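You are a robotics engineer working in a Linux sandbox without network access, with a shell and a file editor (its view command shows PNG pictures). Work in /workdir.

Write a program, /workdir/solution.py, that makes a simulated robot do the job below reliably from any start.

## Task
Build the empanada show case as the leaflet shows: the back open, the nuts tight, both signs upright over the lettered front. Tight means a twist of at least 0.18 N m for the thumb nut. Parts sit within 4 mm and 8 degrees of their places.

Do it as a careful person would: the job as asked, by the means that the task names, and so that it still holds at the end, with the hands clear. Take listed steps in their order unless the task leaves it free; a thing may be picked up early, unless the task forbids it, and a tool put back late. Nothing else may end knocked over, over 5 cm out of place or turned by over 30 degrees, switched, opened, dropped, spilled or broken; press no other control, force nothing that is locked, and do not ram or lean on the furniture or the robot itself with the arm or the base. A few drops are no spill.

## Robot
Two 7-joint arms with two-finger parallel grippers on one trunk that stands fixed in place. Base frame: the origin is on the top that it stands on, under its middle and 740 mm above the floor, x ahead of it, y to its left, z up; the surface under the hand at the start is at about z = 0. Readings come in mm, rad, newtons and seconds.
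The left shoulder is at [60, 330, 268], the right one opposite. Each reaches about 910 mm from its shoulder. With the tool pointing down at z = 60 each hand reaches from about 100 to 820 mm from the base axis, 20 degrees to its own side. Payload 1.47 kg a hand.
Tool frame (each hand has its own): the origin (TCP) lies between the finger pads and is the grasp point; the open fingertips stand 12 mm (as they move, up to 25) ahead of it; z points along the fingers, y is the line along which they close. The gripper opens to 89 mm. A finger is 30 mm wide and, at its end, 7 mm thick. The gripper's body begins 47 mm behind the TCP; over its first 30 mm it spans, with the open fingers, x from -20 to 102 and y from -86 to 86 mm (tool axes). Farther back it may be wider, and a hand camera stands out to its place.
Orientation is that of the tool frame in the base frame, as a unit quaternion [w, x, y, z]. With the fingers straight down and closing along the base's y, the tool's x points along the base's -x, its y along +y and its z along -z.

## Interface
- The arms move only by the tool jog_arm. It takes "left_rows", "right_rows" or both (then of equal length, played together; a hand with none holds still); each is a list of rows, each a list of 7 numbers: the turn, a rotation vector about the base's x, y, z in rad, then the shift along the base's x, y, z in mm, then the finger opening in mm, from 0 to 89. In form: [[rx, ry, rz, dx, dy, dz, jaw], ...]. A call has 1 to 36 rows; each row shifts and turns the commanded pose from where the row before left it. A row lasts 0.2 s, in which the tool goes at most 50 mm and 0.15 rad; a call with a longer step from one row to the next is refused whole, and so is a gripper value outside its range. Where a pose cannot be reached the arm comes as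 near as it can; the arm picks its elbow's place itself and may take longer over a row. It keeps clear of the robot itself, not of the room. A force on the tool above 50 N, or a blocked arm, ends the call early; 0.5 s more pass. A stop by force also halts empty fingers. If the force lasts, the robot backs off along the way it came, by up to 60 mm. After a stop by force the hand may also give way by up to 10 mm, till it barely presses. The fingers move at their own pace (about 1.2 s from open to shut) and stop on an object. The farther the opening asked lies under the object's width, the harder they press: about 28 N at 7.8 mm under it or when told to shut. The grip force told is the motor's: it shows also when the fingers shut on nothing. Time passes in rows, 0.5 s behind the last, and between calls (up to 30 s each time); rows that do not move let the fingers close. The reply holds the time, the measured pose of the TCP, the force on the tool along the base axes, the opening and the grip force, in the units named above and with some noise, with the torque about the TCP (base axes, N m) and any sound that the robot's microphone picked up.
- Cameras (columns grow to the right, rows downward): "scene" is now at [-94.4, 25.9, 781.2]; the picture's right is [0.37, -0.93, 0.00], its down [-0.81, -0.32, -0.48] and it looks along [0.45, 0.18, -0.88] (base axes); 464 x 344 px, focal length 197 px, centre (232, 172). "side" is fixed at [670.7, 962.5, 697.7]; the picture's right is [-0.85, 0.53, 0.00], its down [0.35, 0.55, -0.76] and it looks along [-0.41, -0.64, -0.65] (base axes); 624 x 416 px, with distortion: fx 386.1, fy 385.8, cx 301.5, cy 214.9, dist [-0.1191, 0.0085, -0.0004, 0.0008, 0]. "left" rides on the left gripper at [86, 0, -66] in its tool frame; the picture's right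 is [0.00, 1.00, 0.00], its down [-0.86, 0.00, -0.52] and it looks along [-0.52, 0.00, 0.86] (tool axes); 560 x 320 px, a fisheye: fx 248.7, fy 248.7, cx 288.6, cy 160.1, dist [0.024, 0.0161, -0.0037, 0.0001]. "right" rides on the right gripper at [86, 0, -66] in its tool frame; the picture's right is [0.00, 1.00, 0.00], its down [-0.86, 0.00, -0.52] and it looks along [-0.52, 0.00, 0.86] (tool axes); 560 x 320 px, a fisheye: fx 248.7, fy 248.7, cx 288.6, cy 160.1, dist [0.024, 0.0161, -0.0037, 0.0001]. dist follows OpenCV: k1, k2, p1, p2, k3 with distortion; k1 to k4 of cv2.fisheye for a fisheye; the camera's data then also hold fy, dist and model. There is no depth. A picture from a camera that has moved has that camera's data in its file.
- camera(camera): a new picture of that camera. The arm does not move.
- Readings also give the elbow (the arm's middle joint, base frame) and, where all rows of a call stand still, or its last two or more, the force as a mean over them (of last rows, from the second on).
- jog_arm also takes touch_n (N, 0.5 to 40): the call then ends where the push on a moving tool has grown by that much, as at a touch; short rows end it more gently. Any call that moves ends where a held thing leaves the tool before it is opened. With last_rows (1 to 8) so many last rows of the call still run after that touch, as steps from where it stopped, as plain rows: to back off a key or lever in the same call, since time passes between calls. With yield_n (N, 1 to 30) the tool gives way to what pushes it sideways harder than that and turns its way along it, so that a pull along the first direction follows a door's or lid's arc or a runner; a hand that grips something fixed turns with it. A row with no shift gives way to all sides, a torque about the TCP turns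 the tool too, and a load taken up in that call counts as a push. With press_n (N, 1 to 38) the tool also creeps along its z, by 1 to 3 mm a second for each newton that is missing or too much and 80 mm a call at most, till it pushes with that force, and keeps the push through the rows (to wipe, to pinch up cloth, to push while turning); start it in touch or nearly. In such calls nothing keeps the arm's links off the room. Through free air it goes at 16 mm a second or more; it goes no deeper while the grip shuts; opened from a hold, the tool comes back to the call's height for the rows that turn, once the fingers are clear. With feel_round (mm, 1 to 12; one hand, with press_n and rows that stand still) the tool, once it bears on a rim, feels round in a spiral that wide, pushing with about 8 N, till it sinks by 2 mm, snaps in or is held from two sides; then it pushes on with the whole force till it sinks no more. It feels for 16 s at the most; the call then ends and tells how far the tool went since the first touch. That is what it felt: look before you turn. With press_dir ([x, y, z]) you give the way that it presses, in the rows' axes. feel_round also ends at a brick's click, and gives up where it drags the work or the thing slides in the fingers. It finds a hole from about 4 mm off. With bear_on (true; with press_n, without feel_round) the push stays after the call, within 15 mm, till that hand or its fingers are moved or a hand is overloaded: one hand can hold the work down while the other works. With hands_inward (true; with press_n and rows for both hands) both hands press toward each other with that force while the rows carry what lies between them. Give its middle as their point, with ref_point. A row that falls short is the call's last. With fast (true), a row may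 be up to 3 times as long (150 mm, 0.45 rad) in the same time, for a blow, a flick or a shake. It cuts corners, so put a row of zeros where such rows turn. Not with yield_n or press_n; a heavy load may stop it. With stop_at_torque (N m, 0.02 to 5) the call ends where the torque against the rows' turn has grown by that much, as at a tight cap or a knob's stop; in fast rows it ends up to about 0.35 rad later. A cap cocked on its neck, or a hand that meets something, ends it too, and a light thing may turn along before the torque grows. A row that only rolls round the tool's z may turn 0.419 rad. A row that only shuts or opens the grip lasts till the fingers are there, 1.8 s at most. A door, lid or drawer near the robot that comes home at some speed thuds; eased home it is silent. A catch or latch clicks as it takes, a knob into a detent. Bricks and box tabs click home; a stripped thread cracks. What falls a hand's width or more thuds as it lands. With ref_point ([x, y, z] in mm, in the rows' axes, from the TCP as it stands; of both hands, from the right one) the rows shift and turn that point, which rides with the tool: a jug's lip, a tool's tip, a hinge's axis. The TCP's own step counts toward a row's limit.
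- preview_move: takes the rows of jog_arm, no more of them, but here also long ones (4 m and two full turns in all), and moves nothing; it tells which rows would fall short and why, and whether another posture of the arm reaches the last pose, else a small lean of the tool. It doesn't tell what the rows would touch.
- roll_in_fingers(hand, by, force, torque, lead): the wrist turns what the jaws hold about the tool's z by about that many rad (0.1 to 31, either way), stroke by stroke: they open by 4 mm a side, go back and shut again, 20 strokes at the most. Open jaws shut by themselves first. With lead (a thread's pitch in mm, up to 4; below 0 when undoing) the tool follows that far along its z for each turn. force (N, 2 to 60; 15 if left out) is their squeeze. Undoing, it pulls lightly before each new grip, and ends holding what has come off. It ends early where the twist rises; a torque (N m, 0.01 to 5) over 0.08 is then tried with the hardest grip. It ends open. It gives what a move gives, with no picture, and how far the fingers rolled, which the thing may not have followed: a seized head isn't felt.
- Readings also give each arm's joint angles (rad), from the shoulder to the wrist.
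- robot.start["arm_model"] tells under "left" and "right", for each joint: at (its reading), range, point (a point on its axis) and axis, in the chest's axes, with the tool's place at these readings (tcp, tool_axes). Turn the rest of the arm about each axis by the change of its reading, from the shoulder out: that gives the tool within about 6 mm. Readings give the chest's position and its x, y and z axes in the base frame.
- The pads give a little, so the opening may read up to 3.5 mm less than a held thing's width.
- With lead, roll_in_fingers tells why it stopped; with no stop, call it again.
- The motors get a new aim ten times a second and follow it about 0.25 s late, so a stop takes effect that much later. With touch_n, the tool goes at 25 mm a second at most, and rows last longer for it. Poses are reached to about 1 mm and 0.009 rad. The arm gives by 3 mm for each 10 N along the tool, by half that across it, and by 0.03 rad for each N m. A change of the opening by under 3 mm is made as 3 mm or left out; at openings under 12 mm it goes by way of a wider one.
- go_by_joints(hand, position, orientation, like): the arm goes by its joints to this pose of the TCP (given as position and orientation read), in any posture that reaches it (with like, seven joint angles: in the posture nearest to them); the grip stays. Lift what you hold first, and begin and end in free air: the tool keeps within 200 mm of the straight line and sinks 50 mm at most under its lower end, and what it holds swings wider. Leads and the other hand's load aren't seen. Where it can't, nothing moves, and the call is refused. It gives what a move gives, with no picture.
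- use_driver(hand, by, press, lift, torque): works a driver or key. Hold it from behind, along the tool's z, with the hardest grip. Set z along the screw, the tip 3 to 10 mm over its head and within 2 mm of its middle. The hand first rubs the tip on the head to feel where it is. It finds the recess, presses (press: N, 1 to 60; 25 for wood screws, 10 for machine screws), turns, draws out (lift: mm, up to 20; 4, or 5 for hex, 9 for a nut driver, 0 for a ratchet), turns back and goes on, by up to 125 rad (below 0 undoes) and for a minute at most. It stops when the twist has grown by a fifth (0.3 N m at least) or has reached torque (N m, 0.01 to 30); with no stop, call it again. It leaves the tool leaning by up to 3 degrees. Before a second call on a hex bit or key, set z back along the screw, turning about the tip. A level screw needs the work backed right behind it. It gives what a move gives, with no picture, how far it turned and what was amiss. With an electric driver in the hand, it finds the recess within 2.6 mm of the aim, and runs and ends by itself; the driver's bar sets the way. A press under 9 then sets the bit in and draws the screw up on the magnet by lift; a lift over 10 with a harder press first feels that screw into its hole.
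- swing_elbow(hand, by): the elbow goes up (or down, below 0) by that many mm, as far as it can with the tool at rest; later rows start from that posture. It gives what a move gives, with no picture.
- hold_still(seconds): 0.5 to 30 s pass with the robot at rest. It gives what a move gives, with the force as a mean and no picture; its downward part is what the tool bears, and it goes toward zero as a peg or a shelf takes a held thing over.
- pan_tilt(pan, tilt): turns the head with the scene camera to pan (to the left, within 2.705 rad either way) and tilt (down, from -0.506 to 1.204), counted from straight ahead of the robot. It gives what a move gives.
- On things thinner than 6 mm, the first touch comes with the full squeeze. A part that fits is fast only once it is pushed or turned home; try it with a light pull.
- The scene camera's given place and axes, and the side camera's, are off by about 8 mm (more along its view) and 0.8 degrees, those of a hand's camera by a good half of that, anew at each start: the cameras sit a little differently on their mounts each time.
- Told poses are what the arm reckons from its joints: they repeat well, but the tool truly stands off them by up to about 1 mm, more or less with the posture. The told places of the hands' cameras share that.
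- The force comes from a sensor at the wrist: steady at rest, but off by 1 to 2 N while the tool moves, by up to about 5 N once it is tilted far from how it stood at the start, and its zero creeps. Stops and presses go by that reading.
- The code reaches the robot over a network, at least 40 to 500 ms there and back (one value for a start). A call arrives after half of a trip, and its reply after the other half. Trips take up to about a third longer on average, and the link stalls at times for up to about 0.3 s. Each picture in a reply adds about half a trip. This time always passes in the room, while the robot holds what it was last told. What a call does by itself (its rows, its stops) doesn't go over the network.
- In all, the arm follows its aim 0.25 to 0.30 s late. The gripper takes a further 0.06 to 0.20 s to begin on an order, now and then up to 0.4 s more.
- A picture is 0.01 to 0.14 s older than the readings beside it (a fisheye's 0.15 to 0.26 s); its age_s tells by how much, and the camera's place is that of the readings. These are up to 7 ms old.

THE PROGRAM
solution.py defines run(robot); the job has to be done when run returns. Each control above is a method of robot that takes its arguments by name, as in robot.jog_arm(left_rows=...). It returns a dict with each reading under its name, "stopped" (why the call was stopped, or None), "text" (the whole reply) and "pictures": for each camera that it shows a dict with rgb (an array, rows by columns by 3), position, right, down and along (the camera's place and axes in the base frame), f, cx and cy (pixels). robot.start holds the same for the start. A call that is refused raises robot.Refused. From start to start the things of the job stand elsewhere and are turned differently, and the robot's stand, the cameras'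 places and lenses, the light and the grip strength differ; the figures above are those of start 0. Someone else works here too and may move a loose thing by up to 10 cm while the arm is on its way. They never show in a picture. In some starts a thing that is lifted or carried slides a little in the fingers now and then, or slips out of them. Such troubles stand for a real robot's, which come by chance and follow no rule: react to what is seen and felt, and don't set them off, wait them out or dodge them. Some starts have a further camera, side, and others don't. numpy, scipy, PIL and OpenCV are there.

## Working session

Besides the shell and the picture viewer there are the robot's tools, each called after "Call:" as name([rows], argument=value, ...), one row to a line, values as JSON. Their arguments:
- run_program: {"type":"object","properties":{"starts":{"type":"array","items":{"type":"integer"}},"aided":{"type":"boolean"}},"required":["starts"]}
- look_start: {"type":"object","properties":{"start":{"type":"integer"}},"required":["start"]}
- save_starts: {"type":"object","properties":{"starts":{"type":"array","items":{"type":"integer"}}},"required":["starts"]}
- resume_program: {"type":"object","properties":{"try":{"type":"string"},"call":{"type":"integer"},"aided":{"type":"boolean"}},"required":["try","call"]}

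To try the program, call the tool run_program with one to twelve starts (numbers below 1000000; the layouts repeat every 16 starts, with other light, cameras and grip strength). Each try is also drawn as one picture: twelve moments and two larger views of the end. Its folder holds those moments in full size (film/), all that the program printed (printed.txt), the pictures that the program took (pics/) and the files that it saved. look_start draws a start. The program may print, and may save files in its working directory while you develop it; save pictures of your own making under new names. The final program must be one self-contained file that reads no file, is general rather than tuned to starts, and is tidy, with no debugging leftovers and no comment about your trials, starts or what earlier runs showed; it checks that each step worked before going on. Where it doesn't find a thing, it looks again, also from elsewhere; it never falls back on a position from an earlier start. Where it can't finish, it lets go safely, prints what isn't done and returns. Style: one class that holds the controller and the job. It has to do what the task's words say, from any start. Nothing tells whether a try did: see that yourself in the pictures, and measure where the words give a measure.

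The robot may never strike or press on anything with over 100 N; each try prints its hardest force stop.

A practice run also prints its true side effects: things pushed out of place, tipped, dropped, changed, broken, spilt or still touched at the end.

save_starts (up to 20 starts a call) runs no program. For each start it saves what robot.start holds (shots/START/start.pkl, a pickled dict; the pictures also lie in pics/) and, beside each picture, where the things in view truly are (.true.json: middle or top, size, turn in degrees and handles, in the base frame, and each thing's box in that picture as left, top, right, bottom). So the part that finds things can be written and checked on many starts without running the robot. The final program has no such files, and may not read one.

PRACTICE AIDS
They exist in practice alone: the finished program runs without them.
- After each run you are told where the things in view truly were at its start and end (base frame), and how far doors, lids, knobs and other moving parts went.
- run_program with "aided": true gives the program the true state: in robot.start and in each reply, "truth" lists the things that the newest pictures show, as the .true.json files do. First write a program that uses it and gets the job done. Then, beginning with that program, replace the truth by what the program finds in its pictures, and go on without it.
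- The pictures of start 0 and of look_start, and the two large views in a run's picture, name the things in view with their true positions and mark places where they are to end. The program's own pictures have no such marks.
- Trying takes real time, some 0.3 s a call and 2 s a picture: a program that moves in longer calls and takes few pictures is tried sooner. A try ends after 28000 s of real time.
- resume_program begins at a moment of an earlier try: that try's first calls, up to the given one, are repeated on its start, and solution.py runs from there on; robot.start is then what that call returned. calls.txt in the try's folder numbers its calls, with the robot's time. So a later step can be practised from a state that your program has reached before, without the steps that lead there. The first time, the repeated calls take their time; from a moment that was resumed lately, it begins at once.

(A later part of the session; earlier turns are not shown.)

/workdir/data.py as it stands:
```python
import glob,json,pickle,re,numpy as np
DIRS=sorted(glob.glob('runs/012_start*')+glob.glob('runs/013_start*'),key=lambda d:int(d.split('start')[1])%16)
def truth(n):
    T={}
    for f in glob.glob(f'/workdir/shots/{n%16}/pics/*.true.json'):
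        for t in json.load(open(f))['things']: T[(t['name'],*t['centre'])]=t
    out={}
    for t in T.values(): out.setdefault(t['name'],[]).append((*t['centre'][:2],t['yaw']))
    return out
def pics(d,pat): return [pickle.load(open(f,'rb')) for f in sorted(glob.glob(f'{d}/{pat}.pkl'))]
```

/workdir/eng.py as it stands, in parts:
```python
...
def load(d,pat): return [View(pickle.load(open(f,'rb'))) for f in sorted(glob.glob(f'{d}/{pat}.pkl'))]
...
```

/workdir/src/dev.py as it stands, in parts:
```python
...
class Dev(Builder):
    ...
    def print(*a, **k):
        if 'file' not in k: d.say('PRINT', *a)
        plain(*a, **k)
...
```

```bash
cd /workdir && cat src/c_job.py
```

```text
    # ---------------------------------------------------------------- keeping track of things

    def look(self):
        self.call('hold_still', seconds=0.5)
        return self.develop(self.call('camera', camera=self.hand)['pictures'][self.hand], self.tool(), self.read('width'))

    def identify(self, kind, views, count):
        """Up to so many loose things of a kind, found by colour and borne out by their edges."""
        taken = [('base', self.case)] + [(thing.kind, thing.where) for thing in self.loose]
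        parts = [(kind, pose())] + [(part, pose(x, y, SIZE[kind][2])) for part, x, y in RACKS.get(kind, [])]
        found = []
        for score, rough in self.spot(kind, views, taken, count + 2 * (kind in RACKS)):
            fits = [self.fit(parts, rough @ pose(yaw=turn), views, (8, 8, 0, 0, 0, 0 if kind in ROUND else 4))
                    for turn in (turns(kind) if kind in RACKS else [0])]
            where, quality = max(fits, key=lambda fit: fit[1])
            if score + quality > 0.8:
                found.append((score + quality, where))
        return [Thing(kind, where) for _, where in sorted(found, key=lambda f: -f[0])[:count]]

    def calibrate(self, views):
        """Finds the base, with its front towards the robot, and measures the camera's mount on it."""
        score, base = self.spot('base', views, [])[0]
        if score < 0.4:
            raise Trouble('the base is not in sight')
        base = base @ pose(yaw=180 * (base[:2, 1] @ base[:2, 3] < 0))
        for turn in (90, 0, -90, 180):
            tool = base @ pose(z=CRUISE - 30, yaw=turn) @ pose(x=-60) @ DOWN
            self.travel(tool)
            views = views + [self.look()]
        self.case = self.align_camera(views, base)

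    def survey(self):
        """Looks over the whole table and takes stock of what is not built in yet."""
        views = []
        for x, y, yaw in SURVEY:
            self.travel(pose(x, y, CRUISE + 55, yaw=yaw) @ pose(pitch=12) @ DOWN)
            views.append(self.look())
        if self.case is None:
            self.calibrate(views)
        elif not self.track_case(views):
            self.seek_case(views)
        self.loose = []
        for kind, count in (('roof', 1), ('pane rack', 1), ('post rack', 1), ('sign rack', 1),
                            ('tray', 1), ('tea light', 2), ('nut', 4)):
            count -= len(self.has(kind))
            self.loose += self.identify(kind, views, count) if count else []
        for rack in [thing for thing in self.loose if thing.kind in RACKS]:
            for kind, x, y in RACKS[rack.kind]:
                slot = pose(x, y, SIZE[rack.kind][2])
                where, quality = self.fit(kind, rack.where @ slot, views, (2, 2, 0, 0, 0, 1))
                if kind in PANES and quality > 0.2:  # glass is hard to see, so it is placed by its rack
                    self.loose.append(Thing(kind, rack.where @ slot, [(rack.kind, inv(slot))]))
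                elif quality > 0.55:
                    marks = [(kind, pose()), (rack.kind, inv(slot))] if kind in SIGNS else None
                    self.loose.append(Thing(kind, where, marks))

    def has(self, kind):
        return [thing for thing in self.built if thing.kind == kind]

    def landmarks(self):
        """The parts of the case that show where it stands, as far as it is built."""
        tips = [('rod tip', pose(x, y)) for x, y in RODS]
        if self.has('roof'):
            nuts = [('nut', nut.where) for nut in self.has('nut')]
            return [('roof', pose(z=EAVES))] + nuts + tips[len(nuts):]
        rods = [('rod', place) for _, place in tips if all(apart(place, post.where) > 1 for post in self.has('post'))]
        rings = [] if self.has('tray') else [('ring', pose(x, 0, DECK)) for x in RINGS]
        return [('base', pose())] + tips + rods + rings

    def track_case(self, views, doubt=(3, 3, 0, 0, 0, 1)):
        """Follows small shifts of the case; tells whether it is still there."""
        where, quality = self.fit(self.landmarks(), self.case, views, doubt)
        if quality > 0.4:
            self.case = where
        return quality > 0.4

    def seek_case(self, views):
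        kind, height = ('roof', EAVES) if self.has('roof') else ('base', 0)
        _, rough = self.spot(kind, views, [], floor=height)[0]
        self.case = rough @ pose(z=-height, yaw=180 * (rough[:2, 0] @ self.case[:2, 0] < 0))
        if not self.track_case(views, (8, 8, 0, 0, 0, 4)):
            raise Trouble('the case is not in sight')

    def track_loose(self, thing):
        """Takes a new look at a thing on the table."""
        doubt = (7, 7, 0, 0, 0, 0 if thing.kind in ROUND else 4)
        where, quality = self.fit(thing.marks or thing.kind, thing.where, [self.look()], doubt)
        if quality < 0.35:
            raise Trouble(f'the {thing.kind} is not where it was')
        thing.where = where

    def track_held(self, view):
        """Measures how far the held thing has slid down in the fingers, then masks it out of the view."""
        kind = self.held.kind
        if kind not in PANES + SIGNS:
            doubt = (4, 0, 10, 0, 3, 0) if kind in ('tray', 'roof') else (0, 0, 10, 0, 0, 0)
            where, quality = self.fit(kind, view.tool @ self.hold @ pose(z=-4), [view], doubt)
            if quality > 0.4:
                self.hold = inv(view.tool) @ where
        self.mask_held(view, kind, self.hold)

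    def mask_held(self, view, kind, hold):
        half_x, half_y, height = np.add(SIZE[kind], 1)
        self.hide(view, at(view.tool @ hold, block((-half_x, -half_y, 0), (half_x, half_y, height), 10)))

    # ---------------------------------------------------------------- taking and setting down

    def grasps(self, thing):
        """All ways to take a thing; leaning ones pivot near the low corner of the fingertips."""
        kind = thing.kind
        grasps = [pose(0, HANDLE * (kind == 'roof'), GRASP[kind][0], yaw=turn) for turn in turns(kind)]
        leans = (30, 42, 54) if kind == 'post' else (12, 22, 30) if kind in ROUND else ()
        first = thing.where @ grasps[0] @ DOWN
        if self.strain(first) > 0 or apart(first, pose(*self.shoulder * [1, -1, 1])) < 230:
            grasps += [grasp @ pose(z=-23.5, pitch=side * lean) @ pose(-8 * side, 0, 25)
                       for grasp in grasps for lean in leans for side in (1, -1)]
        return [thing.where @ grasp @ DOWN for grasp in grasps]

    def take(self, thing):
        """Picks a thing up, looking at it from high up and from close by."""
        kind = thing.kind
        height, width, opening = GRASP[kind]
        lift = 0 if kind in ROUND else 26  # straight up, out of its rack
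        grasp = inv(thing.where) @ self.go_over(self.grasps(thing), opening, thing, lift)
        hover = pose(z=height - max(top for *_, top in bulk(kind)) - 40)
        self.jaw = opening
        for _ in range(2):
            self.track_loose(thing)
            self.move(thing.where @ grasp @ hover)
        if self.touch(thing.where @ grasp, 5, 5):
            raise Trouble(f'the fingers met something at the {kind}')
        self.grip(width - 9)
        if not self.gripping(kind):
            raise Trouble(f'the fingers missed the {kind}')
        self.loose = [other for other in self.loose if other is not thing]
        self.held, self.hold = thing, inv(grasp)
        self.move(pose(z=lift) @ self.aim if lift else self.aim @ pose(z=-22), 6)
        self.rise()

    def release(self):
        """Lets go and draws the hand back."""
        thing, self.held = self.held, None
        self.grip(GRASP[thing.kind][2])
        self.move(self.aim @ pose(z=-30), 15)
        self.rise()

    def fetch(self, kind):
        """Takes a thing of a kind with the fingers straight down, moving it to a free spot first if need be."""
        things = [thing for thing in self.loose if thing.kind == kind]
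        if not things:
            raise Trouble(f'no {kind} is in sight')
        thing = min(things, key=lambda thing: apart(thing.where, self.case))
        self.take(thing)
        if self.hold[2, 2] > -0.995:
            self.set_down()
            self.take(thing)

    def free_spots(self):
        """Poses on open patches of the table near the hand."""
        def cost(spot):
            return (10 * max(0, 75 - self.room(spot[None, :3, 3])) + 10 * self.strain(spot @ pose(z=30) @ DOWN)
                    + apart(spot, self.aim) / 3)

        spots = sorted((pose(x, y) for x, y in block(*BENCH, 30)), key=cost)[:5]
        return [spot @ pose(yaw=turn) for spot in spots for turn in range(0, 360, 45)]

    def set_down(self):
        """Stands the held thing on a free patch of the table; a wide or thin one goes back to where it was."""
        thing = self.held
        spots = self.free_spots() if thing.kind in (*ROUND, 'post') else [thing.where]
        thing.where = self.go_over([spot @ inv(self.hold) for spot in spots], GRASP[thing.kind][2]) @ self.hold
        self.track_held(self.look())
        self.move(pose(z=40) @ thing.where @ inv(self.hold))
        if thing.kind in PANES + SIGNS:
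            self.enter(thing.where[2, 3] + 10)
        self.sink(thing.where[2, 3], 2)
        self.loose.append(thing)
        self.release()

    # ---------------------------------------------------------------- building

    def bring(self, place, entry):
        """Carries the held thing to just over the entry, the height at which it first meets the case."""
        kind = self.held.kind
        options = [self.case @ place @ pose(yaw=turn) @ inv(self.hold) for turn in ([0] if kind == 'roof' else turns(kind))]
        place = inv(self.case) @ self.go_over(options, GRASP[kind][2]) @ self.hold
        hover = pose(z=entry + 14 - place[2, 3])
        for close in (False, True)[:1 + (entry + GRASP[kind][0] < CRUISE - 70)]:
            view = self.look()
            self.track_held(view)
            hidden = kind in ('tray', 'roof') or (close and kind == 'tea light')
            if not hidden and not self.track_case([view]):
                raise Trouble('the case is not where it was')
            self.move(hover @ self.case @ place @ inv(self.hold))

    def above(self, level):
        """How far the held thing's underside is over a level."""
        return (self.tool() @ self.hold)[2, 3] - level

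    def sink(self, level, force, step=3):
        """Lowers the held thing till it touches or is a little under a level; tells whether it got there."""
        if self.above(level) > -4:
            self.touch(pose(z=-self.above(level) - 5) @ self.aim, force, step)
        if self.above(level) > 2.5:  # it may have slid in the fingers
            self.track_held(self.look())
        return self.above(level) < 2.5

    def enter(self, entry):
        """Lowers the held thing into the mouth of its place, feeling round where it bears on the rim."""
        for radius in (3, 5):
            if self.sink(entry - 5, 3) or self.sink(entry - 5, 6, 2):
                return
            self.feel(radius)
        if not self.sink(entry - 5, 6, 2):
            raise Trouble(f'the {self.held.kind} found no way in')

    def settle(self, level, nudges=()):
        """Lowers the held thing till it stands on its seat, nudging it where it catches."""
        if self.above(level) > 30:
            self.sink(level + 20, 7, 5)
        start = self.aim
        for nudge in (None, *nudges):
            if nudge is not None:
                self.move(pose(z=self.aim[2, 3] + 2 - start[2, 3]) @ start @ nudge)
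            if self.sink(level, 6, 2):
                if self.above(level) < -3.5:
                    raise Trouble(f'the {self.held.kind} met no seat')
                return
        raise Trouble(f'the {self.held.kind} would not go home')

    def insert(self, place, entry):
        self.bring(place, entry)
        self.enter(entry)
        self.settle(place[2, 3])

    def set_light(self, place):
        self.insert(place, DECK + 6)

    def set_tray(self, place):
        self.bring(place, LEDGE + 9)
        self.settle(LEDGE, [pose(x, y, -10) for x, y in ((2.5, 0), (-2.5, 0), (0, 2.5), (0, -2.5))])

    def set_post(self, place):
        """Threads the post on its rod and brings its foot down inside the bracket at the deck's corner."""
        self.bring(place, ROD_TOP)
        self.enter(ROD_TOP)
        x, y, _ = self.aim[:3, :3].T @ self.case[:3, :3] @ -np.sign(place[:3, 3])  # inward, in the tool's axes
        self.settle(DECK, [pose(roll=-lean * y, pitch=lean * x, yaw=turn)
                           for lean, turn in ((0.6, 0), (0.6, 2), (0.6, -2), (1.1, 0), (-0.5, 0))])

    def set_pane(self, place):
        """Dips one corner into its slot, slides it to the slot's back, and levels the pane into the other slot."""
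        self.bring(place, EAVES + 10)
        half = SIZE[self.held.kind][0]
        corner = self.aim @ self.hold @ pose(x=half)
        corner[2, 3] = EAVES
        slant = np.degrees(4 / half)

        def posed(along, across, height, slant=slant, swing=0):
            return corner @ pose(along, across, height, yaw=swing) @ pose(pitch=slant) @ pose(x=-half) @ inv(self.hold)

        def dipped(tool):
            return at(inv(corner) @ tool @ self.hold, [half, 0, 0])

        self.move(posed(0, 8, 24), 10)
        if not self.touch(posed(0, 8, -6), 2, 3):  # down on the post: the pane may have slid in the fingers
            raise Trouble('the pane met no post')
        self.hold = pose(z=dipped(self.tool())[2]) @ self.hold
        self.move(posed(0, 8, 3))
        self.move(posed(-0.7, 0, 3), 4)
        if not self.touch(posed(9, 0, 3), 2, 1):  # along to the rod, which stands in the post's middle
            raise Trouble('the pane met no rod')
        along = dipped(self.tool())[0] - 5.5
        for across in SEARCH:
            self.move(posed(along, across, 3), 10)
            if not self.touch(posed(along, across, -4.5), 2, 2):
                break
        else:
            raise Trouble('the pane found no slot')
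        self.touch(posed(along + 5, across, -4.5), 2, 1)
        along = dipped(self.aim)[0] - 0.3
        for swing in np.degrees(np.array(SEARCH) / (2 * half)):
            self.move(posed(along, across, -4.5, slant, swing), 2)
            self.touch(posed(along, across, -6, 0, swing), 2.5, 1)
            if at(self.tool() @ self.hold, [-half, 0, 0])[2] < EAVES - 3:
                break
        else:
            raise Trouble('the pane found no second slot')
        self.touch(posed(along - 0.7, across, -25, 0, swing), 4, 3)
        self.settle(DECK)

    def set_roof(self, place):
        self.insert(place, ROD_TOP)

    def set_sign(self, place):
        """Touches the roof with the sign, which may have slid in the fingers, then puts it in its holder."""
        self.bring(place, HOLDER_TOP + 8)
        over = self.aim
        self.move(pose(*15 * self.case[:3, 1]) @ over)
        if not self.touch(pose(z=-self.above(ROOF_TOP) - 6) @ self.aim, 2):
            raise Trouble('the sign met no roof')
        self.hold = pose(z=self.above(ROOF_TOP)) @ self.hold
        self.move(pose(z=HOLDER_TOP - ROOF_TOP + 4) @ self.aim)
        self.move(pose(z=self.aim[2, 3] - over[2, 3]) @ over, 10)
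        self.enter(HOLDER_TOP)
        self.settle(ROOF_TOP)

    def set_nut(self, place):
        self.bring(place, ROD_TOP)
        self.enter(ROD_TOP)
        self.screw(place)

    def screw(self, place):
        """Runs the nut down with long strokes of the wrist and a light grip, then tightens it."""
        nut, self.held = self.held, None
        width = GRASP['nut'][1]
        bearing, distance, height, twist = self.polar(self.aim)
        twists = np.arange(-165, 166, 5)
        fits = [place[1, 3] < 0 or self.upright(bearing, distance, height, t)[:3, 0] @ self.case[:3, 1] < 0.4 for t in twists]
        span = max((list(run) for fit, run in itertools.groupby(zip(twists, fits), key=lambda pair: pair[1]) if fit), key=len)
        first, last = span[-1][0], span[0][0]
        floor = ROOF_TOP + GRASP['nut'][0]
        height = self.tool()[2, 3]

        def stroke(start, end, low, step=23):
            count = int(abs(end - start) / step) + 1
            return [self.upright(bearing, distance, low, t) for t in np.linspace(start, end, count + 1)[1:]]

        with suppress(OutOfReach):
            for _ in range(int(10 * 360 / (first - last))):
                twist, was = self.polar(self.aim)[3], self.aim[2, 3]
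                path = [self.aim, pose(z=9) @ self.aim, *stroke(twist, first, was + 9)]
                height = max(floor, height - PITCH * (first - last) / 360)
                path += [self.upright(bearing, distance, height, first)] * 2
                self.follow(path, [width + 8] * (len(path) - 1) + [width - 4])
                tight = not self.follow(stroke(first, last, height), stop_at_torque=0.1)
                if not self.gripping('nut'):
                    raise Trouble('the nut came off its rod')
                if tight:
                    break
        for _ in range(8):
            reply = self.call('roll_in_fingers', hand=self.hand, by=6, torque=TIGHT, lead=PITCH)
            self.aim = self.tool()
            if 'rose to the torque' in reply['text']:
                self.held = nut
                return
        raise Trouble('the nut never came tight')

    def look_across(self, where, turns):
        """A view of a place from the handiest of some directions."""
        self.go_over([where @ pose(z=CRUISE - where[2, 3], yaw=turn) @ pose(x=-70) @ DOWN for turn in turns], self.jaw)
        return self.look()

    def in_place(self, kind, place):
        """Checks in a picture, and if in doubt in a second one, that a part is where it belongs."""
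        for across in (False, True)[kind in PANES:]:
            view = self.look_across(self.case @ place, (90, -90)) if across else self.look()
            self.track_case([view])
            where, quality = self.fit(kind, self.case @ place, [view], (3, 3, 0, 0, 0, 0 if kind in ROUND else 2))
            if quality > 0.5 and apart(where, self.case @ place) < 4:
                return True
        return False

    def clear_hand(self, kind):
        """Frees the hand after a mishap, setting down what it still holds."""
        if self.held and self.gripping(kind):
            self.rise()
            self.set_down()
        self.held = None
        self.grip(GRASP[kind][2])
        self.rise()

    def attempt(self, kind, place, method):
        self.fetch(kind)
        for again in (False, True, True):
            try:
                method(place)
                break
            except Trouble as trouble:
                if not (self.held and self.gripping(kind)):
                    raise
                print(f'{kind}: {trouble}')
                self.rise()
        else:
            raise Trouble(f'the {kind} would not go in')
        self.release()
        self.built.append(Thing(kind, place))
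        if not self.in_place(kind, place):
            print(f'{kind}: it does not show in its place')

    def build_in(self, kind, place, method):
        """One step of the leaflet."""
        for again in range(4):
            try:
                if again or not any(thing.kind == kind for thing in self.loose):
                    self.clear_hand(kind)
                    self.survey()
                return self.attempt(kind, place, method)
            except (Trouble, self.robot.Refused) as trouble:
                print(f'{kind}: {trouble}')
        raise Trouble(f'the {kind} is not in place')

    def steps(self):
        yield from (('tea light', pose(x, 0, DECK), self.set_light) for x in RINGS)
        yield 'tray', pose(z=LEDGE), self.set_tray
        yield from (('post', pose(x, y, DECK), self.set_post) for x, y in RODS)
        yield from (('short pane', pose(x, 0, DECK, yaw=90), self.set_pane) for x in (-RODS[0][0], RODS[0][0]))
        yield 'long pane', pose(0, RODS[0][1], DECK), self.set_pane
        yield 'roof', pose(z=EAVES), self.set_roof
        yield from (('nut', pose(x, y, ROOF_TOP), self.set_nut) for x, y in RODS)
        yield from ((kind, pose(x, y, ROOF_TOP), self.set_sign) for kind, (x, y) in HOLDERS.items())

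    def run(self):
        steps = list(self.steps())
        try:
            self.use('right')
            self.travel(self.upright(-65, 470, CRUISE + 85, 35))
            self.use('left')
            for step in steps:
                self.build_in(*step)
        except (Trouble, self.robot.Refused) as trouble:
            left = [kind for kind, *_ in steps[len(self.built):]]
            with suppress(Trouble, self.robot.Refused):
                self.clear_hand(left[0])
            print(f'Stopped: {trouble}. Not done:', ', '.join(left))
        else:
            print('The show case is built.')


def run(robot):
    Builder(robot).run()
```

```bash
cd /workdir && cat off.py lg x3.py; ls runs shots; cat t.py | head -50
```

```text
import os; os.environ["OPENBLAS_NUM_THREADS"]="1"
import sys,time; sys.path.insert(0,'/workdir')
exec(''.join(open('/workdir/src/%s.py'%n).read() for n in ('a_head','b_move','b_see','c_job')))
from data import *
from eng import save
np.set_printoptions(precision=2,suppress=True,linewidth=220)
START=pickle.load(open('/workdir/shots/0/start.pkl','rb'))
def mk(): return Builder(SimpleNamespace(start=START))
def dv(s,p):
    T=pose(*p['tool'][0]); T[:3,:3]=p['tool'][1]; return s.develop(p,T,p['width'])
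def six(T): return np.r_[T[:3,3],np.degrees(Rotation.from_matrix(T[:3,:3]).as_rotvec())]
def xyw(T): return np.r_[T[:2,3],heading(T)]
def draw(s,v,items,sc=2,crop=None):
    im=cv2.resize(np.clip(v.rgb*(0.7+0.4*v.free[...,None]),0,255).astype(np.uint8),None,fx=sc,fy=sc,interpolation=cv2.INTER_CUBIC); c=np.array(im.shape[1::-1])/2
    for kind,T in items:
        p=s.probe(v,kind,T,2)
        if not len(p.points): continue
        o,f=s.peaks(p); c=((p.pixels.min(0)+p.pixels.max(0))/2+.5)*sc
        for u,oo,ff in zip(p.pixels,o,f): cv2.circle(im,tuple(int(round(a)) for a in (u+.5)*sc-.5),1,(0,255,0) if ff and abs(oo)<1 else (255,0,255),-1)
    if crop: im=cv2.getRectSubPix(im,(crop,crop),tuple(map(float,c)))
    return im[::-1,::-1].copy()
class Run:
    def __init__(r,d):
        r.d=glob.glob('/workdir/runs/'+d)[0]; r.views,r.fits=pickle.load(open(r.d+'/log.pkl','rb')); r.s=mk(); r.s.mount=r.fits[-1]['mount']; r.s.white=r.fits[-1]['white']
    def view(r,i,mask=False):
        m=r.views[i]; v=r.s.develop(dict(m['lens'],rgb=cv2.imread(r.d+'/v%03d.png'%i)[:,:,::-1]),m['tool'],m['width']); v.index=i
        if mask and m['held']: r.s.mask_held(v,*m['held'])
        return v
    def refit(r,k,**o):
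        f={**r.fits[k],**o}; return r.s.fit(f.get('parts',f['kind']),f['guess'],[r.view(i,f['frame'] is None) for i in f['views']],f['doubt'],f['frame'])
    def show(r,k,sc=2,crop=None,again=False,which=-1):
        f=r.fits[k]; w,q=r.refit(k) if again else (f['where'],f['q'])
        im=draw(r.s,r.view(f['views'][which],f['frame'] is None),[(f.get('parts',f['kind']),w)],sc,crop); cv2.putText(im,'%s #%d %s %.2f'%(r.d.split('start')[1],k,f['kind'],q),(4,14),0,.5,(0,255,255),1); return im
def terr(r,f,w):
    from types import SimpleNamespace as N
    NAMES = {'roof': 'show case roof', 'tray': 'warming tray', 'tea light': 'tea light', 'nut': 'thumb nut', 'post': 'slotted post','base': 'show case base', 'black sign': 'black flavour sign', 'yellow sign': 'yellow flavour sign','long pane': 'long pane', 'short pane': 'short pane'}
    T=[t for i in f['views'] for t in r.views[i]['truth'] if t['name']==NAMES.get(f['kind'])]
    if not T: return None
    t=min(T,key=lambda t:norm(t['centre'][:2]-w[:2,3])); return np.r_[w[:2,3]-t['centre'][:2],(heading(w)-t['yaw']+45)%90-45]
def resid(r,k,w=None):
    f=r.fits[k]; w=r.refit(k)[0] if w is None else w; out=[]
    for i in f['views']:
        p=r.s.probe(r.view(i,f['frame'] is None),f.get('parts',f['kind']),w,3); o,fo=r.s.peaks(p)
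        if len(o): out.append(np.c_[at(inv(w),p.points),o,fo,p.contrast.max(1),norm(p.points-p.view.told[:3,3],axis=1)/250])
    return np.vstack(out)
#!/bin/bash
sed -E -e 's/left joints allow a turn about the tool.s z of: \[[^]]*\]//; s/  */ /g; s/\[ /[/g; s/j3 [-0-9.]* //; s/\{.touch_n.: ([0-9.]*)\}/t\1/; s/stopped in row/stop/; s/, /,/g; s/jog_ //' "$@" | grep -v -E "fit#[0-9]* [a-z]* rack| spot "

def job(s):
    s.use('left'); s.case = pose(399.5, 195.3, 0, yaw=-92.97); s.white = np.array([200., 200, 200])
    def where():
        s.look(); t = [t for t in s.truth if t['name'] == 'long pane']; return t[0] if t else None
    st = s.case @ pose(yaw=180) @ pose(120)
    s.rise()
    # gap, lean, yaw of the hand, contact point in the tool's frame
    for name, gap, lean, yaw, pt, plan in (('side0', 30, 0, 0, (15, 0), [(0, 3), (4, 3), (5, 3), (6, 3), (7, 3), (8, 3), (10, 3), (14, 3), (25, 3)]),
            ('flush', 30, 0, 0, (15, 0), [(0, 2), (4, 2), (6, 2), (8, 2), (10, 2), (14, 2), (25, 2)]),
            ('pad15', 30, 15, 90, (0, 15), [(0, 4), (4, 4), (6, 4), (8, 4), (10, 4), (14, 4), (25, 4), (40, 4)])):
        base = pose(yaw=yaw + 180 * (yaw == 90)) @ DOWN
        off = at(inv(base), [0, 0, 0])
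        d = (pt[1] if yaw == 90 else -pt[0])
        def posed(u, z): return st @ pose(u, 0, z, pitch=lean - (name == 'flush') * np.degrees(np.arctan2(z, u)) * (u < 120)) @ pose(-d, 0, fingertip(gap)) @ base
        def corner(tool): return at(inv(st) @ tool @ inv(base), [d, 0, -fingertip(gap)])
        s.travel(pose(z=250) @ posed(135, 30)); s.grip(gap); s.move(posed(135, 15))
        s.touch(posed(135, -4), 2, 2); z = corner(s.tool())[2] + 0.3
        s.move(posed(135, z)); hit = s.touch(posed(108, z), 2.5, 3); u0 = corner(s.tool()); s.say('CASE', name, 'stop at', hit, u0, 'aim', corner(s.aim))
        last = 0
        for a, q in plan:
            aa = np.radians(np.linspace(last, a, int(abs(a - last) / 4) + 2)[1:]); last = a
            s.follow([posed(u0[0] - 118 + (118 - q) * np.cos(a), z + 118 * np.sin(a)) for a in aa])
            F = np.array(s.read('ft_force')) @ st[:3, :3]; s.call('camera', camera='scene'); t = [t for t in s.truth if t['name'] == 'long pane']
            s.say('STEP', corner(s.tool())[[0, 2]], 'F', F[[0, 2]], 'w', s.read('width'), t and (t[0]['foot_top_z'], t[0]['tilt'], at(inv(st), t[0]['centre'])), 'aim', corner(s.aim)[[0, 2]])
        s.follow(s.straight(posed(135, 25), 5)); s.rise()
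Dev.run = job
runs:
002_start0
003_start0
004_start0
005_start0
006_start0
007_start0
008_start0
009_start0
010_start0
011_start0
012_start1
012_start2
012_start3
012_start4
013_start16
013_start21
013_start22
013_start23
013_start24
013_start25
013_start26
013_start27
013_start28
013_start29
013_start30
013_start31
014_start0
014_start1
014_start2
014_start3
015_start1
015_start11
015_start2
015_start4
015_start5
015_start6
016_start33
016_start34
016_start36
016_start37
016_start38
016_start43
017_start34
017_start43
018_start48
018_start49
018_start50
018_start51
018_start55
018_start56
018_start57
018_start58
018_start60
018_start61
018_start62
018_start63
019_start0
020_start0
021_start0
022_start0
023_start0
024_start0
025_start0
026_start0
027_start0

shots:
0
1
10
11
12
13
14
15
2
3
4
5
6
7
8
9
from off import *
r=Run('018_start51'); s=r.s
T={}
for m in r.views[-8:]:
    for t in m['truth']: T[t['name'],tuple(t['centre'])]=t
for t in T.values(): print(t['name'],t['centre'],t['yaw'])
```

View /workdir/start0/pics/000_side.png

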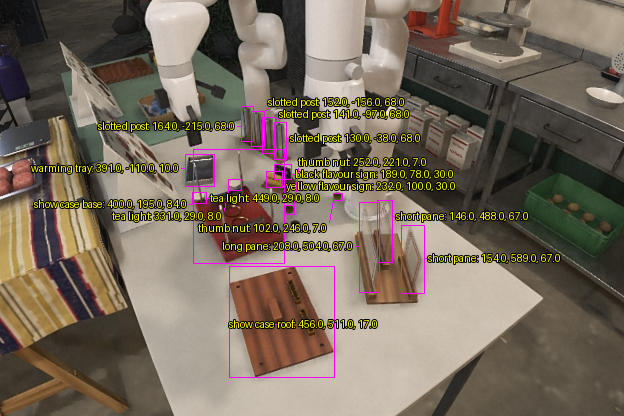

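```bash
cd /workdir && for d in runs/018_start*; do echo "== $d"; grep -E "PRINT|END" $d/log.txt | cut -c1-170 | head -20; done; ls runs/018_start51 | grep -v '^v[0-9]'
```

```text
== runs/018_start48
1434.2 PRINT The show case is built.
1434.2 END
== runs/018_start49
 190.1 PRINT tray: the tray left the fingers
 485.4 PRINT short pane: the short pane left the fingers
 513.8 PRINT TILTED short pane [384.0, 351.0, 25.0] case [-158.5  -18.7   25. ] 67 [0.0, 51.0]
 591.7 PRINT short pane: the short pane would not go home
 621.9 PRINT short pane: the short pane would not go home
 652.6 PRINT short pane: the short pane would not go home
 654.4 PRINT short pane: the short pane would not go in
 698.5 PRINT TILTED short pane [385.0, 359.0, 24.0] case [-166.3  -17.7   24. ] 78 [8.0, 39.0]
 776.8 PRINT short pane: the short pane would not go home
 807.0 PRINT short pane: the short pane would not go home
 837.7 PRINT short pane: the short pane would not go home
 839.5 PRINT short pane: the short pane would not go in
 905.5 PRINT TILTED short pane [385.0, 362.0, 22.0] case [-169.5  -17.    22. ] 83 [8.0, 35.0]
 905.5 PRINT TILTED short pane [128.0, 569.0, 67.0] case [-385.1 -266.8   67. ] 4 [8.0, 126.0]
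 983.9 PRINT short pane: the short pane would not go home
1015.0 PRINT short pane: the short pane would not go home
1046.8 PRINT short pane: the short pane would not go home
1048.7 PRINT short pane: the short pane would not go in
1048.7 PRINT GAVE UP short pane Traceback (most recent call last):
1080.7 PRINT short pane: the short pane left the fingers
== runs/018_start50
 521.3 PRINT short pane: it does not show in its place
1512.9 PRINT The show case is built.
1512.9 END
== runs/018_start51
 207.3 PRINT tray: the tray left the fingers
 751.0 PRINT roof: the roof would not go home
 768.6 PRINT roof: the roof would not go home
 786.4 PRINT roof: the roof would not go home
 788.8 PRINT roof: the roof would not go in
 907.9 PRINT roof: the roof would not go home
1390.8 PRINT nut: the arm could not reach
1488.2 PRINT nut: the arm could not reach
1584.3 PRINT nut: the arm could not reach
1681.5 PRINT nut: the arm could not reach
1681.5 PRINT GAVE UP nut Traceback (most recent call last):
1722.0 PRINT nut: the arm could not reach
1818.9 PRINT nut: the arm could not reach
1913.2 PRINT nut: the arm could not reach
2009.6 PRINT nut: the arm could not reach
2009.6 PRINT GAVE UP nut Traceback (most recent call last):
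2123.1 PRINT The show case is built.
2123.1 END
== runs/018_start55
 392.2 PRINT post: the arm could not reach
 467.5 PRINT post: the arm could not reach
 538.6 PRINT post: the arm could not reach
 614.2 PRINT post: the arm could not reach
 614.2 PRINT GAVE UP post Traceback (most recent call last):
 645.6 PRINT short pane: the pane met no post
 655.9 PRINT short pane: the pane met no post
 666.2 PRINT short pane: the pane met no post
 667.4 PRINT short pane: the short pane would not go in
 778.8 PRINT short pane: the pane met no post
 789.0 PRINT short pane: the pane met no post
 799.2 PRINT short pane: the pane met no post
 800.4 PRINT short pane: the short pane would not go in
 916.2 PRINT short pane: the pane met no post
 926.3 PRINT short pane: the pane met no post
 936.3 PRINT short pane: the pane met no post
 938.5 PRINT short pane: the short pane would not go in
1051.3 PRINT short pane: the pane met no post
1061.4 PRINT short pane: the pane met no post
1071.6 PRINT short pane: the pane met no post
== runs/018_start56
1363.5 PRINT The show case is built.
1363.5 END
== runs/018_start57
 706.4 PRINT nut: the nut came off its rod
 740.3 PRINT TILTED thumb nut [315.0, 170.0, 162.0] case [ 69.9 -73.7 162. ] 180 [155.0, 168.0]
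1427.9 PRINT TILTED thumb nut [319.0, 180.0, 161.0] case [ 59.7 -70.6 161. ] 180 [155.0, 168.0]
1427.9 PRINT GAVE UP nut h
1530.5 PRINT The show case is built.
1530.5 END
== runs/018_start58
 523.0 PRINT short pane: it does not show in its place
1762.4 PRINT The show case is built.
1762.4 END
== runs/018_start60
 601.6 PRINT long pane: the long pane left the fingers
 635.3 PRINT TILTED long pane [165.0, 510.0, 28.0] case [-279.9 -230.4   28. ] 90 [26.0, 30.0]
 635.3 PRINT GAVE UP long pane h
 734.4 PRINT nut: the nut left the fingers
 771.5 PRINT TILTED long pane [165.0, 510.0, 28.0] case [-281.  -230.7   28. ] 90 [26.0, 30.0]
1226.2 PRINT nut: the nut is not where it was
1262.0 PRINT TILTED long pane [165.0, 512.0, 28.0] case [-282.3 -231.6   28. ] 90 [26.0, 30.0]
1608.5 PRINT TILTED long pane [165.0, 512.0, 28.0] case [-282.6 -231.1   28. ] 90 [26.0, 30.0]
1608.5 PRINT GAVE UP nut h
1724.1 PRINT The show case is built.
1724.1 END
== runs/018_start61
 177.8 PRINT tray: the tray left the fingers
 327.1 PRINT post: the post left the fingers
 522.9 PRINT GAVE UP post h
 571.8 PRINT short pane: the short pane left the fingers
 598.3 PRINT TILTED short pane [378.0, 340.0, 51.0] case [-127.9   -8.9   51. ] 32 [0.0, 102.0]
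 654.7 PRINT short pane: the pane met no post
 663.6 PRINT short pane: the pane met no post
 672.6 PRINT short pane: the pane met no post
 673.7 PRINT short pane: the short pane would not go in
 720.1 PRINT TILTED short pane [378.0, 340.0, 51.0] case [-127.7   -9.2   51. ] 32 [0.0, 102.0]
 777.4 PRINT short pane: the pane met no post
 786.3 PRINT short pane: the pane met no post
 795.2 PRINT short pane: the pane met no post
 796.3 PRINT short pane: the short pane would not go in
 840.0 PRINT short pane: the short pane found no way in
 840.0 PRINT GAVE UP short pane Traceback (most recent call last):
 899.3 PRINT Stopped: the short pane found no way in. Not done: post, short pane, short pane, long pane, roof, nut, nut, nut, nut, black sign, yellow sign
 899.3 END
== runs/018_start62
 160.1 PRINT tea light: the tea light is not where it was
 796.6 PRINT roof: the roof would not go home
 814.6 PRINT roof: the roof would not go home
 836.3 PRINT roof: the roof would not go home
 838.9 PRINT roof: the roof would not go in
1904.5 PRINT The show case is built.
1904.5 END
== runs/018_start63
 193.9 PRINT GAVE UP tray h
 822.8 PRINT nut: the arm could not reach
 909.3 PRINT nut: the arm could not reach
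 994.2 PRINT nut: the arm could not reach
1074.4 PRINT nut: the arm could not reach
1074.4 PRINT GAVE UP nut Traceback (most recent call last):
1109.1 PRINT nut: the arm could not reach
1191.8 PRINT nut: the arm could not reach
1274.4 PRINT nut: the arm could not reach
1358.7 PRINT nut: the arm could not reach
1358.7 PRINT GAVE UP nut Traceback (most recent call last):
1393.1 PRINT nut: the arm could not reach
1475.7 PRINT nut: the arm could not reach
1560.6 PRINT nut: the arm could not reach
1645.5 PRINT nut: the arm could not reach
1645.5 PRINT GAVE UP nut Traceback (most recent call last):
1746.0 PRINT The show case is built.
1746.0 END
calls.txt
film
film.png
log.pkl
log.txt
pics
printed.txt
solution.py
```

```bash
cd /workdir && cat data.py | head -30; cat > t.py <<'E'
from off import *
import json
for n in range(16):
    T={}
    for f in glob.glob('shots/%d/pics/*.true.json'%n)+glob.glob('shots/%d/*.true.json'%n):
        j=json.load(open(f)); j=j['things'] if isinstance(j,dict) else j
        for t in j: T[t['name'],tuple(t['centre'])]=t
    for d in glob.glob('runs/01[2-8]_start*'):
        if int(d.split('start')[1])%16==n and os.path.exists(d+'/log.pkl'):
            try: V=pickle.load(open(d+'/log.pkl','rb'))[0]
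            except Exception: continue
            for m in V[:7]:
                for t in m['truth']: T[t['name'],tuple(t['centre'])]=t
            break
    nuts=sorted({(t['centre'][0],t['centre'][1]) for t in T.values() if t['name']=='thumb nut'})
    b=[t for t in T.values() if t['name']=='show case base'][0]
    print(n,b['centre'][:2],b['yaw'],[(int(x),int(y),int(np.hypot(x-60,y-330))) for x,y in nuts])
E
python3 t.py; ./lg runs/018_start51/log.txt | awk '$1>1330 && $1<1392' | cut -c1-330
```

```text
import glob,json,pickle,re,numpy as np
DIRS=sorted(glob.glob('runs/012_start*')+glob.glob('runs/013_start*'),key=lambda d:int(d.split('start')[1])%16)
def truth(n):
    T={}
    for f in glob.glob(f'/workdir/shots/{n%16}/pics/*.true.json'):
        for t in json.load(open(f))['things']: T[(t['name'],*t['centre'])]=t
    out={}
    for t in T.values(): out.setdefault(t['name'],[]).append((*t['centre'][:2],t['yaw']))
    return out
def pics(d,pat): return [pickle.load(open(f,'rb')) for f in sorted(glob.glob(f'{d}/{pat}.pkl'))]
0 [400.0, 195.0] -93.0 [(102, 246, 93), (252, 221, 220), (252, 222, 220)]
1 [408.0, 194.0] -88.0 [(160, 291, 107), (205, 353, 146)]
2 [390.0, 235.0] -84.0 [(94, 250, 86), (256, 362, 198), (257, 362, 199)]
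3 [374.0, 225.0] -81.0 [(135, 270, 96), (157, 322, 97)]
4 [388.0, 212.0] -80.0 [(181, 366, 126), (237, 314, 177)]
5 [413.0, 204.0] -93.0 [(194, 358, 136), (279, 335, 219)]
6 [376.0, 225.0] -81.0 [(170, 375, 118), (221, 300, 163)]
7 [392.0, 220.0] -80.0 [(175, 358, 118), (313, 387, 259)]
8 [414.0, 203.0] -92.0 [(229, 304, 170), (267, 228, 230)]
9 [399.0, 227.0] -100.0 [(127, 250, 104), (128, 250, 104), (258, 307, 199), (258, 308, 199)]
10 [390.0, 171.0] -101.0 [(178, 289, 124), (251, 265, 201)]
11 [358.0, 229.0] -88.0 [(62, 245, 85), (197, 300, 140)]
12 [404.0, 237.0] -88.0 [(194, 355, 136), (259, 196, 239)]
13 [369.0, 212.0] -98.0 [(147, 373, 97), (205, 336, 145)]
14 [396.0, 210.0] -91.0 [(133, 265, 97), (257, 369, 200), (257, 370, 201)]
15 [399.0, 220.0] -96.0 [(218, 366, 162), (252, 247, 209)]
1346.8 roll {'by': 6,'torque': 0.27,'lead': 1.0} [450.9 134. 182.6] case[102.5 60.9] tw14 w 38.4 F [0.1 -0.6 -1. ] T [0.1,0.01,0.01] fingers rolled: 0.349 strokes: 2 stopped: the twist at the wrist rose to the torque asked for
1348.3 1 [450.9 134. 182.6] case[102.5 60.9] tw14 w 46.4 F [-0.1 -0.6 -0.9] T [0.09,0.0,0.01]
1349.6 2 [450.2 134. 212.8] case[102.4 60.2] tw14 w 46.4 F [0. -0.5 -1.1] T [0.07,0.01,0.0]
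1351.2 3 [449.8 134.2 315.1] case[102.1 59.8] tw14 w 46.4 F [-0.2 -0.2 -1.5] T [0.03,-0.02,0.0]
1352.6 fit#228 base v111 q0.54 [374.8 226.3] d [-0.1 -0.6 0.3] vs truth [0.8 1.3] -0.2 z0 tilt 0
1352.6 fit#229 nut v111 q0.55 [450.2 134.1] d [0.7 -1.6] vs truth [315.2 -135.9] 0.0 z0 tilt 0
1352.6 ===== nut [-102. 62.]
1364.4 go_b [277.4 442.1 314.9] tw18 w 46.4 F [-0.3 -0.3 -1.6] T [-0.05,0.04,0.01]
1364.4 prev 24 [277.4 442.1 314.9] tw18 w 46.4 F [-0.3 -0.3 -1.6] T [-0.05,0.04,0.01] left hand would fall short: row 7,8 (row 7: the arm would meet the robot's body; short by 12.0 mm and 0.0 rad; another posture of the arm reaches the last pose)
1369.5 go_b [278.1 442. 314.5] tw-162 w 46.4 F [0. 0. -1.3] T [-0.07,0.06,0.02]
1369.5 prev 24 [278.1 442. 314.5] tw-162 w 46.4 F [0. 0. -1.3] T [-0.07,0.06,0.02] left hand would fall short: row 7,8 (row 7: the arm would meet the robot's body; short by 12.0 mm and 0.0 rad; another posture of the arm reaches the last pose)
1374.1 go_b [243.2 175.5 314.5] case[30. -137.8] tw-20 w 46.4 F [0.3 -0.2 -1. ] T [0.1,0.09,0.0]
1374.1 prev 24 [243.2 175.5 314.5] case[30. -137.8] tw-20 w 46.4 F [0.3 -0.2 -1. ] T [0.1,0.09,0.0] left hand would fall short: row 7,8 (row 7: the arm would meet the robot's body; short by 17.0 mm and 0.0 rad; another posture of the arm reaches the last pose)
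1379.2 go_b [243.4 175.3 314.8] case[30.3 -137.7] tw160 w 46.4 F [-0.3 -0.4 -0.9] T [0.11,0.01,-0.04]
1379.2 prev 24 [243.4 175.3 314.8] case[30.3 -137.7] tw160 w 46.4 F [-0.3 -0.4 -0.9] T [0.11,0.01,-0.04] left hand would fall short: row 7,8 (row 7: the arm would meet the robot's body; short by 17.0 mm and 0.0 rad; another posture of the arm reaches the last pose)
1383.7 go_b [258.8 381.2 315.2] tw16 w 46.4 F [-0.1 0.1 -1.3] T [-0.05,0.03,0.01]
1383.7 prev 24 [258.8 381.2 315.2] tw16 w 46.4 F [-0.1 0.1 -1.3] T [-0.05,0.03,0.01] left hand would fall short: row 7,8 (row 7: the arm would meet the robot's body; short by 14.0 mm and 0.0 rad; another posture of the arm reaches the last pose)
1386.2 go_b [240.7 239.7 314.9] case[-33.8 -130.5] tw-18 w 46.4 F [0. -0.2 -1. ] T [0.06,0.05,-0.03]
1386.2 prev 24 [240.7 239.7 314.9] case[-33.8 -130.5] tw-18 w 46.4 F [0. -0.2 -1. ] T [0.06,0.05,-0.03] left hand would fall short: row 7,8 (row 7: the arm would meet the robot's body; short by 19.0 mm and 0.0 rad; another posture of the arm reaches the last pose)
1388.8 go_b [270.8 352.3 315.2] tw9 w 46.4 F [-0.2 -0.2 -1.4] T [0.0,0.04,0.0]
1388.8 prev 24 [270.8 352.3 315.2] tw9 w 46.4 F [-0.2 -0.2 -1.4] T [0.0,0.04,0.0] left hand would fall short: row 8 (row 8: the arm would meet the robot's body; short by 32.0 mm and 0.0 rad; another posture of the arm reaches the last pose)
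1390.8 go_b [240. 404.7 315. ] tw22 w 46.4 F [-0.1 -0.4 -1.2] T [0.01,0.03,0.0]
1390.8 prev 24 [240. 404.7 315. ] tw22 w 46.4 F [-0.1 -0.4 -1.2] T [0.01,0.03,0.0] left hand would fall short: row 7,8 (row 7: the arm would meet the robot's body; short by 35.0 mm and 0.0 rad; another posture of the arm reaches the last pose)
1390.8 PRINT nut: the arm could not reach
```

```bash
cd /workdir && cat > t.py <<'E'
from off import *
import json
for d in sorted(glob.glob('runs/018_start*'))+glob.glob('runs/016_start3[68]')+glob.glob('runs/016_start37')+glob.glob('runs/016_start43'):
    n=int(d.split('start')[1]); T={}
    V=pickle.load(open(d+'/log.pkl','rb'))[0]
    for m in V[:7]:
        for t in m['truth']: T[t['name'],round(t['centre'][0]/8),round(t['centre'][1]/8)]=t
    f=lambda name:sorted({(int(t['centre'][0]),int(t['centre'][1])) for t in T.values() if t['name']==name})
    print(n%16,'nuts',[(x,y,int(np.hypot(x-60,abs(y)-330))) for x,y in f('thumb nut')],'tea',f('tea light'),'tray',f('warming tray'))
E
python3 t.py; ./lg runs/018_start63/log.txt | awk '$1>770 && $1<823' | cut -c1-330;  ./lg runs/018_start55/log.txt | awk '$1>360 && $1<393' | cut -c1-330
```

```text
0 nuts [(102, 246, 93), (252, 222, 220)] tea [(331, 29), (449, 29)] tray [(391, -110)]
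1 nuts [(160, 291, 107), (205, 353, 146)] tea [(199, 137), (381, 16)] tray [(361, -121)]
2 nuts [(94, 250, 86), (257, 362, 199)] tea [(250, 163), (263, 29)] tray [(375, -147)]
3 nuts [(135, 270, 96), (157, 322, 97)] tea [(297, 13), (426, 59)] tray [(394, -77)]
7 nuts [(175, 358, 118), (313, 387, 259)] tea [(326, -6), (420, 23)] tray [(425, -137)]
8 nuts [(229, 304, 170), (267, 228, 230)] tea [(299, 2), (398, 35)] tray [(385, -123)]
9 nuts [(128, 250, 104), (258, 307, 199)] tea [(288, 12), (471, 15)] tray [(416, -127)]
10 nuts [(178, 289, 124), (251, 265, 201)] tea [(270, -39), (339, -7)] tray [(421, -172)]
12 nuts [(194, 355, 136), (259, 196, 239)] tea [(270, 126), (312, 62)] tray [(388, -97)]
13 nuts [(147, 373, 97), (205, 336, 145)] tea [(266, 29), (440, 36)] tray [(369, -135)]
14 nuts [(133, 265, 97), (257, 369, 200)] tea [(287, 32), (347, 27)] tray [(377, -118)]
15 nuts [(218, 366, 162), (252, 247, 209)] tea [(357, 32), (446, 40)] tray [(414, -92)]
6 nuts [(170, 375, 118), (221, 300, 163)] tea [(317, 41), (443, 30)] tray [(291, -137)]
4 nuts [(181, 366, 126), (237, 314, 177)] tea [(274, 28), (468, 32)] tray [(364, -116)]
5 nuts [(194, 358, 136), (279, 335, 219)] tea [(310, -16), (425, 9)] tray [(421, -125)]
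11 nuts [(62, 245, 85), (197, 300, 140)] tea [(271, 40), (355, 36)] tray [(342, -82)]
 780.1 roll {'by': 6,'torque': 0.27,'lead': 1.0} [327.2 124.1 183. ] case[101.3 -62.7] tw-43 w 38.5 F [0. 0.2 -0.5] T [-0.02,-0.01,-0.02] fingers rolled: 0.175 strokes: 2 stopped: the twist at the wrist rose to the torque asked for
 781.4 1 [327.2 124.1 182.9] case[101.3 -62.7] tw-43 w 46.4 F [-0.1 0.1 -0.5] T [-0.02,-0.02,-0.02]
 782.8 3 [327. 124.2 212.8] case[101.2 -62.9] tw-43 w 46.4 F [-0.2 0. -0.1] T [-0.02,-0.02,0.01]
 784.1 3 [326.8 124.3 315. ] case[101.1 -63.1] tw-43 w 46.4 F [-0.1 0.1 -0.3] T [-0.02,0.01,-0.02]
 785.2 fit#153 base v72 q0.82 [400.3 218.4] d [-0.1 0.2 0. ] vs truth [1.3 -1.6] 0.0 z0 tilt 0
 785.2 fit#154 nut v72 q0.69 [327. 124.5] d [-0.9 -1.1] vs truth [-0. -0.5] 0.0 z155 tilt 0
 785.2 ===== nut [102. 62.]
 798.2 go_b [149. 177. 314.9] tw-75 w 46.4 F [0.4 -0.1 -0.2] T [0.02,0.05,0.01]
 798.2 prev 24 [149. 177. 314.9] tw-75 w 46.4 F [0.4 -0.1 -0.2] T [0.02,0.05,0.01] left hand would fall short: row 8 (row 8: joint 4 at its end (1 is at the shoulder); short by 31.0 mm and 0.0 rad; another posture of the arm reaches the last pose)
 801.1 go_b [212.6 282.4 315.5] tw-148 w 46.4 F [0.2 -0.2 0.3] T [0.03,0.04,0.0]
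 801.1 prev 24 [212.6 282.4 315.5] tw-148 w 46.4 F [0.2 -0.2 0.3] T [0.03,0.04,0.0] left hand would fall short: row 7,8 (row 7: joint 2,4 at its end (1 is at the shoulder); short by 23.0 mm and 0.0 rad; another posture of the arm reaches the last pose)
 803.6 go_b [168.2 238.6 314.9] tw-110 w 46.4 F [-0.1 0.2 -0.1] T [-0.01,-0.01,-0.02]
 803.6 prev 24 [168.2 238.6 314.9] tw-110 w 46.4 F [-0.1 0.2 -0.1] T [-0.01,-0.01,-0.02] left hand would fall short: row 6,7,8 (row 6: joint 2,4 at its end (1 is at the shoulder); short by 19.0 mm and 0.0 rad; another posture of the arm reaches the last pose)
 805.0 go_b [186.3 214.7 315.2] tw-93 w 46.4 F [-0.2 0.1 -0.4] T [0.01,-0.04,-0.03]
 805.0 prev 24 [186.3 214.7 315.2] tw-93 w 46.4 F [-0.2 0.1 -0.4] T [0.01,-0.04,-0.03] left hand would fall short: row 8 (row 8: the arm would meet the robot's body; short by 29.0 mm and 0.0 rad; another posture of the arm reaches the last pose)
 809.0 go_b [184. 444.5 314.9] tw77 w 46.4 F [0. -0.1 -0.4] T [-0.02,-0.02,-0.01]
 809.0 prev 24 [184. 444.5 314.9] tw77 w 46.4 F [0. -0.1 -0.4] T [-0.02,-0.02,-0.01] left hand would fall short: row 7,8 (row 7: joint 2,4 at its end (1 is at the shoulder); short by 32.0 mm and 0.0 rad; another posture of the arm reaches the last pose)
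 813.8 go_b [183.6 444. 314.9] tw-103 w 46.4 F [0.1 0.1 -0.2] T [-0.03,0.02,-0.02]
 813.8 prev 24 [183.6 444. 314.9] tw-103 w 46.4 F [0.1 0.1 -0.2] T [-0.03,0.02,-0.02] left hand would fall short: row 7,8 (row 7: joint 2,4 at its end (1 is at the shoulder); short by 32.0 mm and 0.0 rad; another posture of the arm reaches the last pose)
 820.3 go_b [218.5 326. 314.9] tw152 w 46.4 F [-0.3 0.4 -0.2] T [-0.07,-0.06,-0.01]
 820.3 prev 24 [218.5 326. 314.9] tw152 w 46.4 F [-0.3 0.4 -0.2] T [-0.07,-0.06,-0.01] left hand would fall short: row 5,6,7,8 (row 5: the arm would meet the robot's body; short by 11.0 mm and 0.0 rad; another posture of the arm reaches the last pose)
 822.8 go_b [186.3 379.6 315.2] tw114 w 46.4 F [-0.3 0.3 -0.3] T [-0.04,-0.06,-0.02]
 822.8 prev 24 [186.3 379.6 315.2] tw114 w 46.4 F [-0.3 0.3 -0.3] T [-0.04,-0.06,-0.02] left hand would fall short: row 5,6,7,8 (row 5: joint 2,4 at its end (1 is at the shoulder); short by 16.0 mm and 0.0 rad; another posture of the arm reaches the last pose)
 822.8 PRINT nut: the arm could not reach
 361.2 27 [436.4 331.2 315.1] case[-102.2 62.7] tw100 w 23.9 F [0.5 0.2 -1.4] T [0.0,0.08,0.0]
 362.7 truth in hand [-0.9 -0.4 0.1] tilt 1
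 362.7 fit#78 post v39 q0.67 [436.1 330.8] d [4.6] HELD 
 362.7 fit#79 base v39 q0.63 [391.4 219.3] d [0.5 -0.6 -0.2] vs truth [-0.6 -0.7] -0.5 z0 tilt 0
 364.1 1 [435.5 329.9 284.8] case[-101.7 61.8] tw100 w 23.9 F [0.5 -0.2 -1.6] T [0.04,0.1,0.01]
 366.5 8 t3 [435.6 330.2 262.8] case[-102. 62.] tw100 w 23.9 F [0.8 0.2 -1.7] T [0.05,0.05,0.01]
 372.2 24 t7 [435.6 330.8 144.6] case[-102.6 62.1] tw100 w 23.9 F [0.9 3.9 -0.6] T [0.01,0.04,0.0]
 374.9 10 t6 [435.8 330.6 132.3] case[-102.4 62.2] tw100 w 23.9 F [0.1 1. 0.3] T [0.1,0.1,0.01] stop 10: TOUCH
 376.4 1 [436.5 330.2 132.2] case[-101.9 62.9] tw100 w 41.5 F [0.5 0.1 -0.2] T [-0.01,0.09,0.01]
 377.8 3 [435.5 329.9 162.7] case[-101.7 61.8] tw100 w 41.5 F [0.8 0. -0.3] T [0.02,0.12,0.01]
 379.3 4 [436. 329.8 315. ] case[-101.6 62.3] tw100 w 41.5 F [0.6 -0.1 -0.5] T [0.02,0.1,0.01]
 380.6 fit#80 base v40 q0.71 [391.3 219.2] d [0.1 -0.1 0.5] vs truth [-0.7 -0.8] 0.0 z0 tilt 0
 380.6 fit#81 post v40 q0.92 [434.3 330. ] d [0.4 -0.4 -0.6] vs truth [-0.7 -0. ] -0.6 z27 tilt 0
 380.6 ===== post [-102. -62.]
 383.9 go_b [129.2 -7.9 315.5] tw165 w 41.5 F [0.8 0.5 -0.3] T [-0.08,0.09,-0.06]
 385.4 fit#82 post v41 q0.81 [117.6 -197.9] d [1.8 -0.1 -0.9] vs truth [-0.4 2.1] -1.3 z8 tilt 0
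 388.2 6 [121.5 -150.2 154.2] tw168 w 41.5 F [0.8 0.4 -0.2] T [-0.05,0.09,-0.07]
 389.4 fit#83 post v42 q0.56 [118.3 -198.3] d [-0.3 -0.8 1.6] vs truth [0.3 1.7] 0.3 z8 tilt 0
 390.8 1 [120.5 -150.9 154.6] tw170 w 41.5 F [0.4 0.5 -0.6] T [-0.09,0.06,-0.03]
 392.2 11 t5 [120.6 -158.4 147.6] tw170 w 41.5 F [0.7 0.6 -0.2] T [-0.07,0.08,-0.06] left hand out of reach,approached as far as the arm can: row 3 (row 3: joint 1 at its end (1 is at the shoulder); short by 4.0 mm and 0.0 rad)
 392.2 PRINT post: the arm could not reach
```

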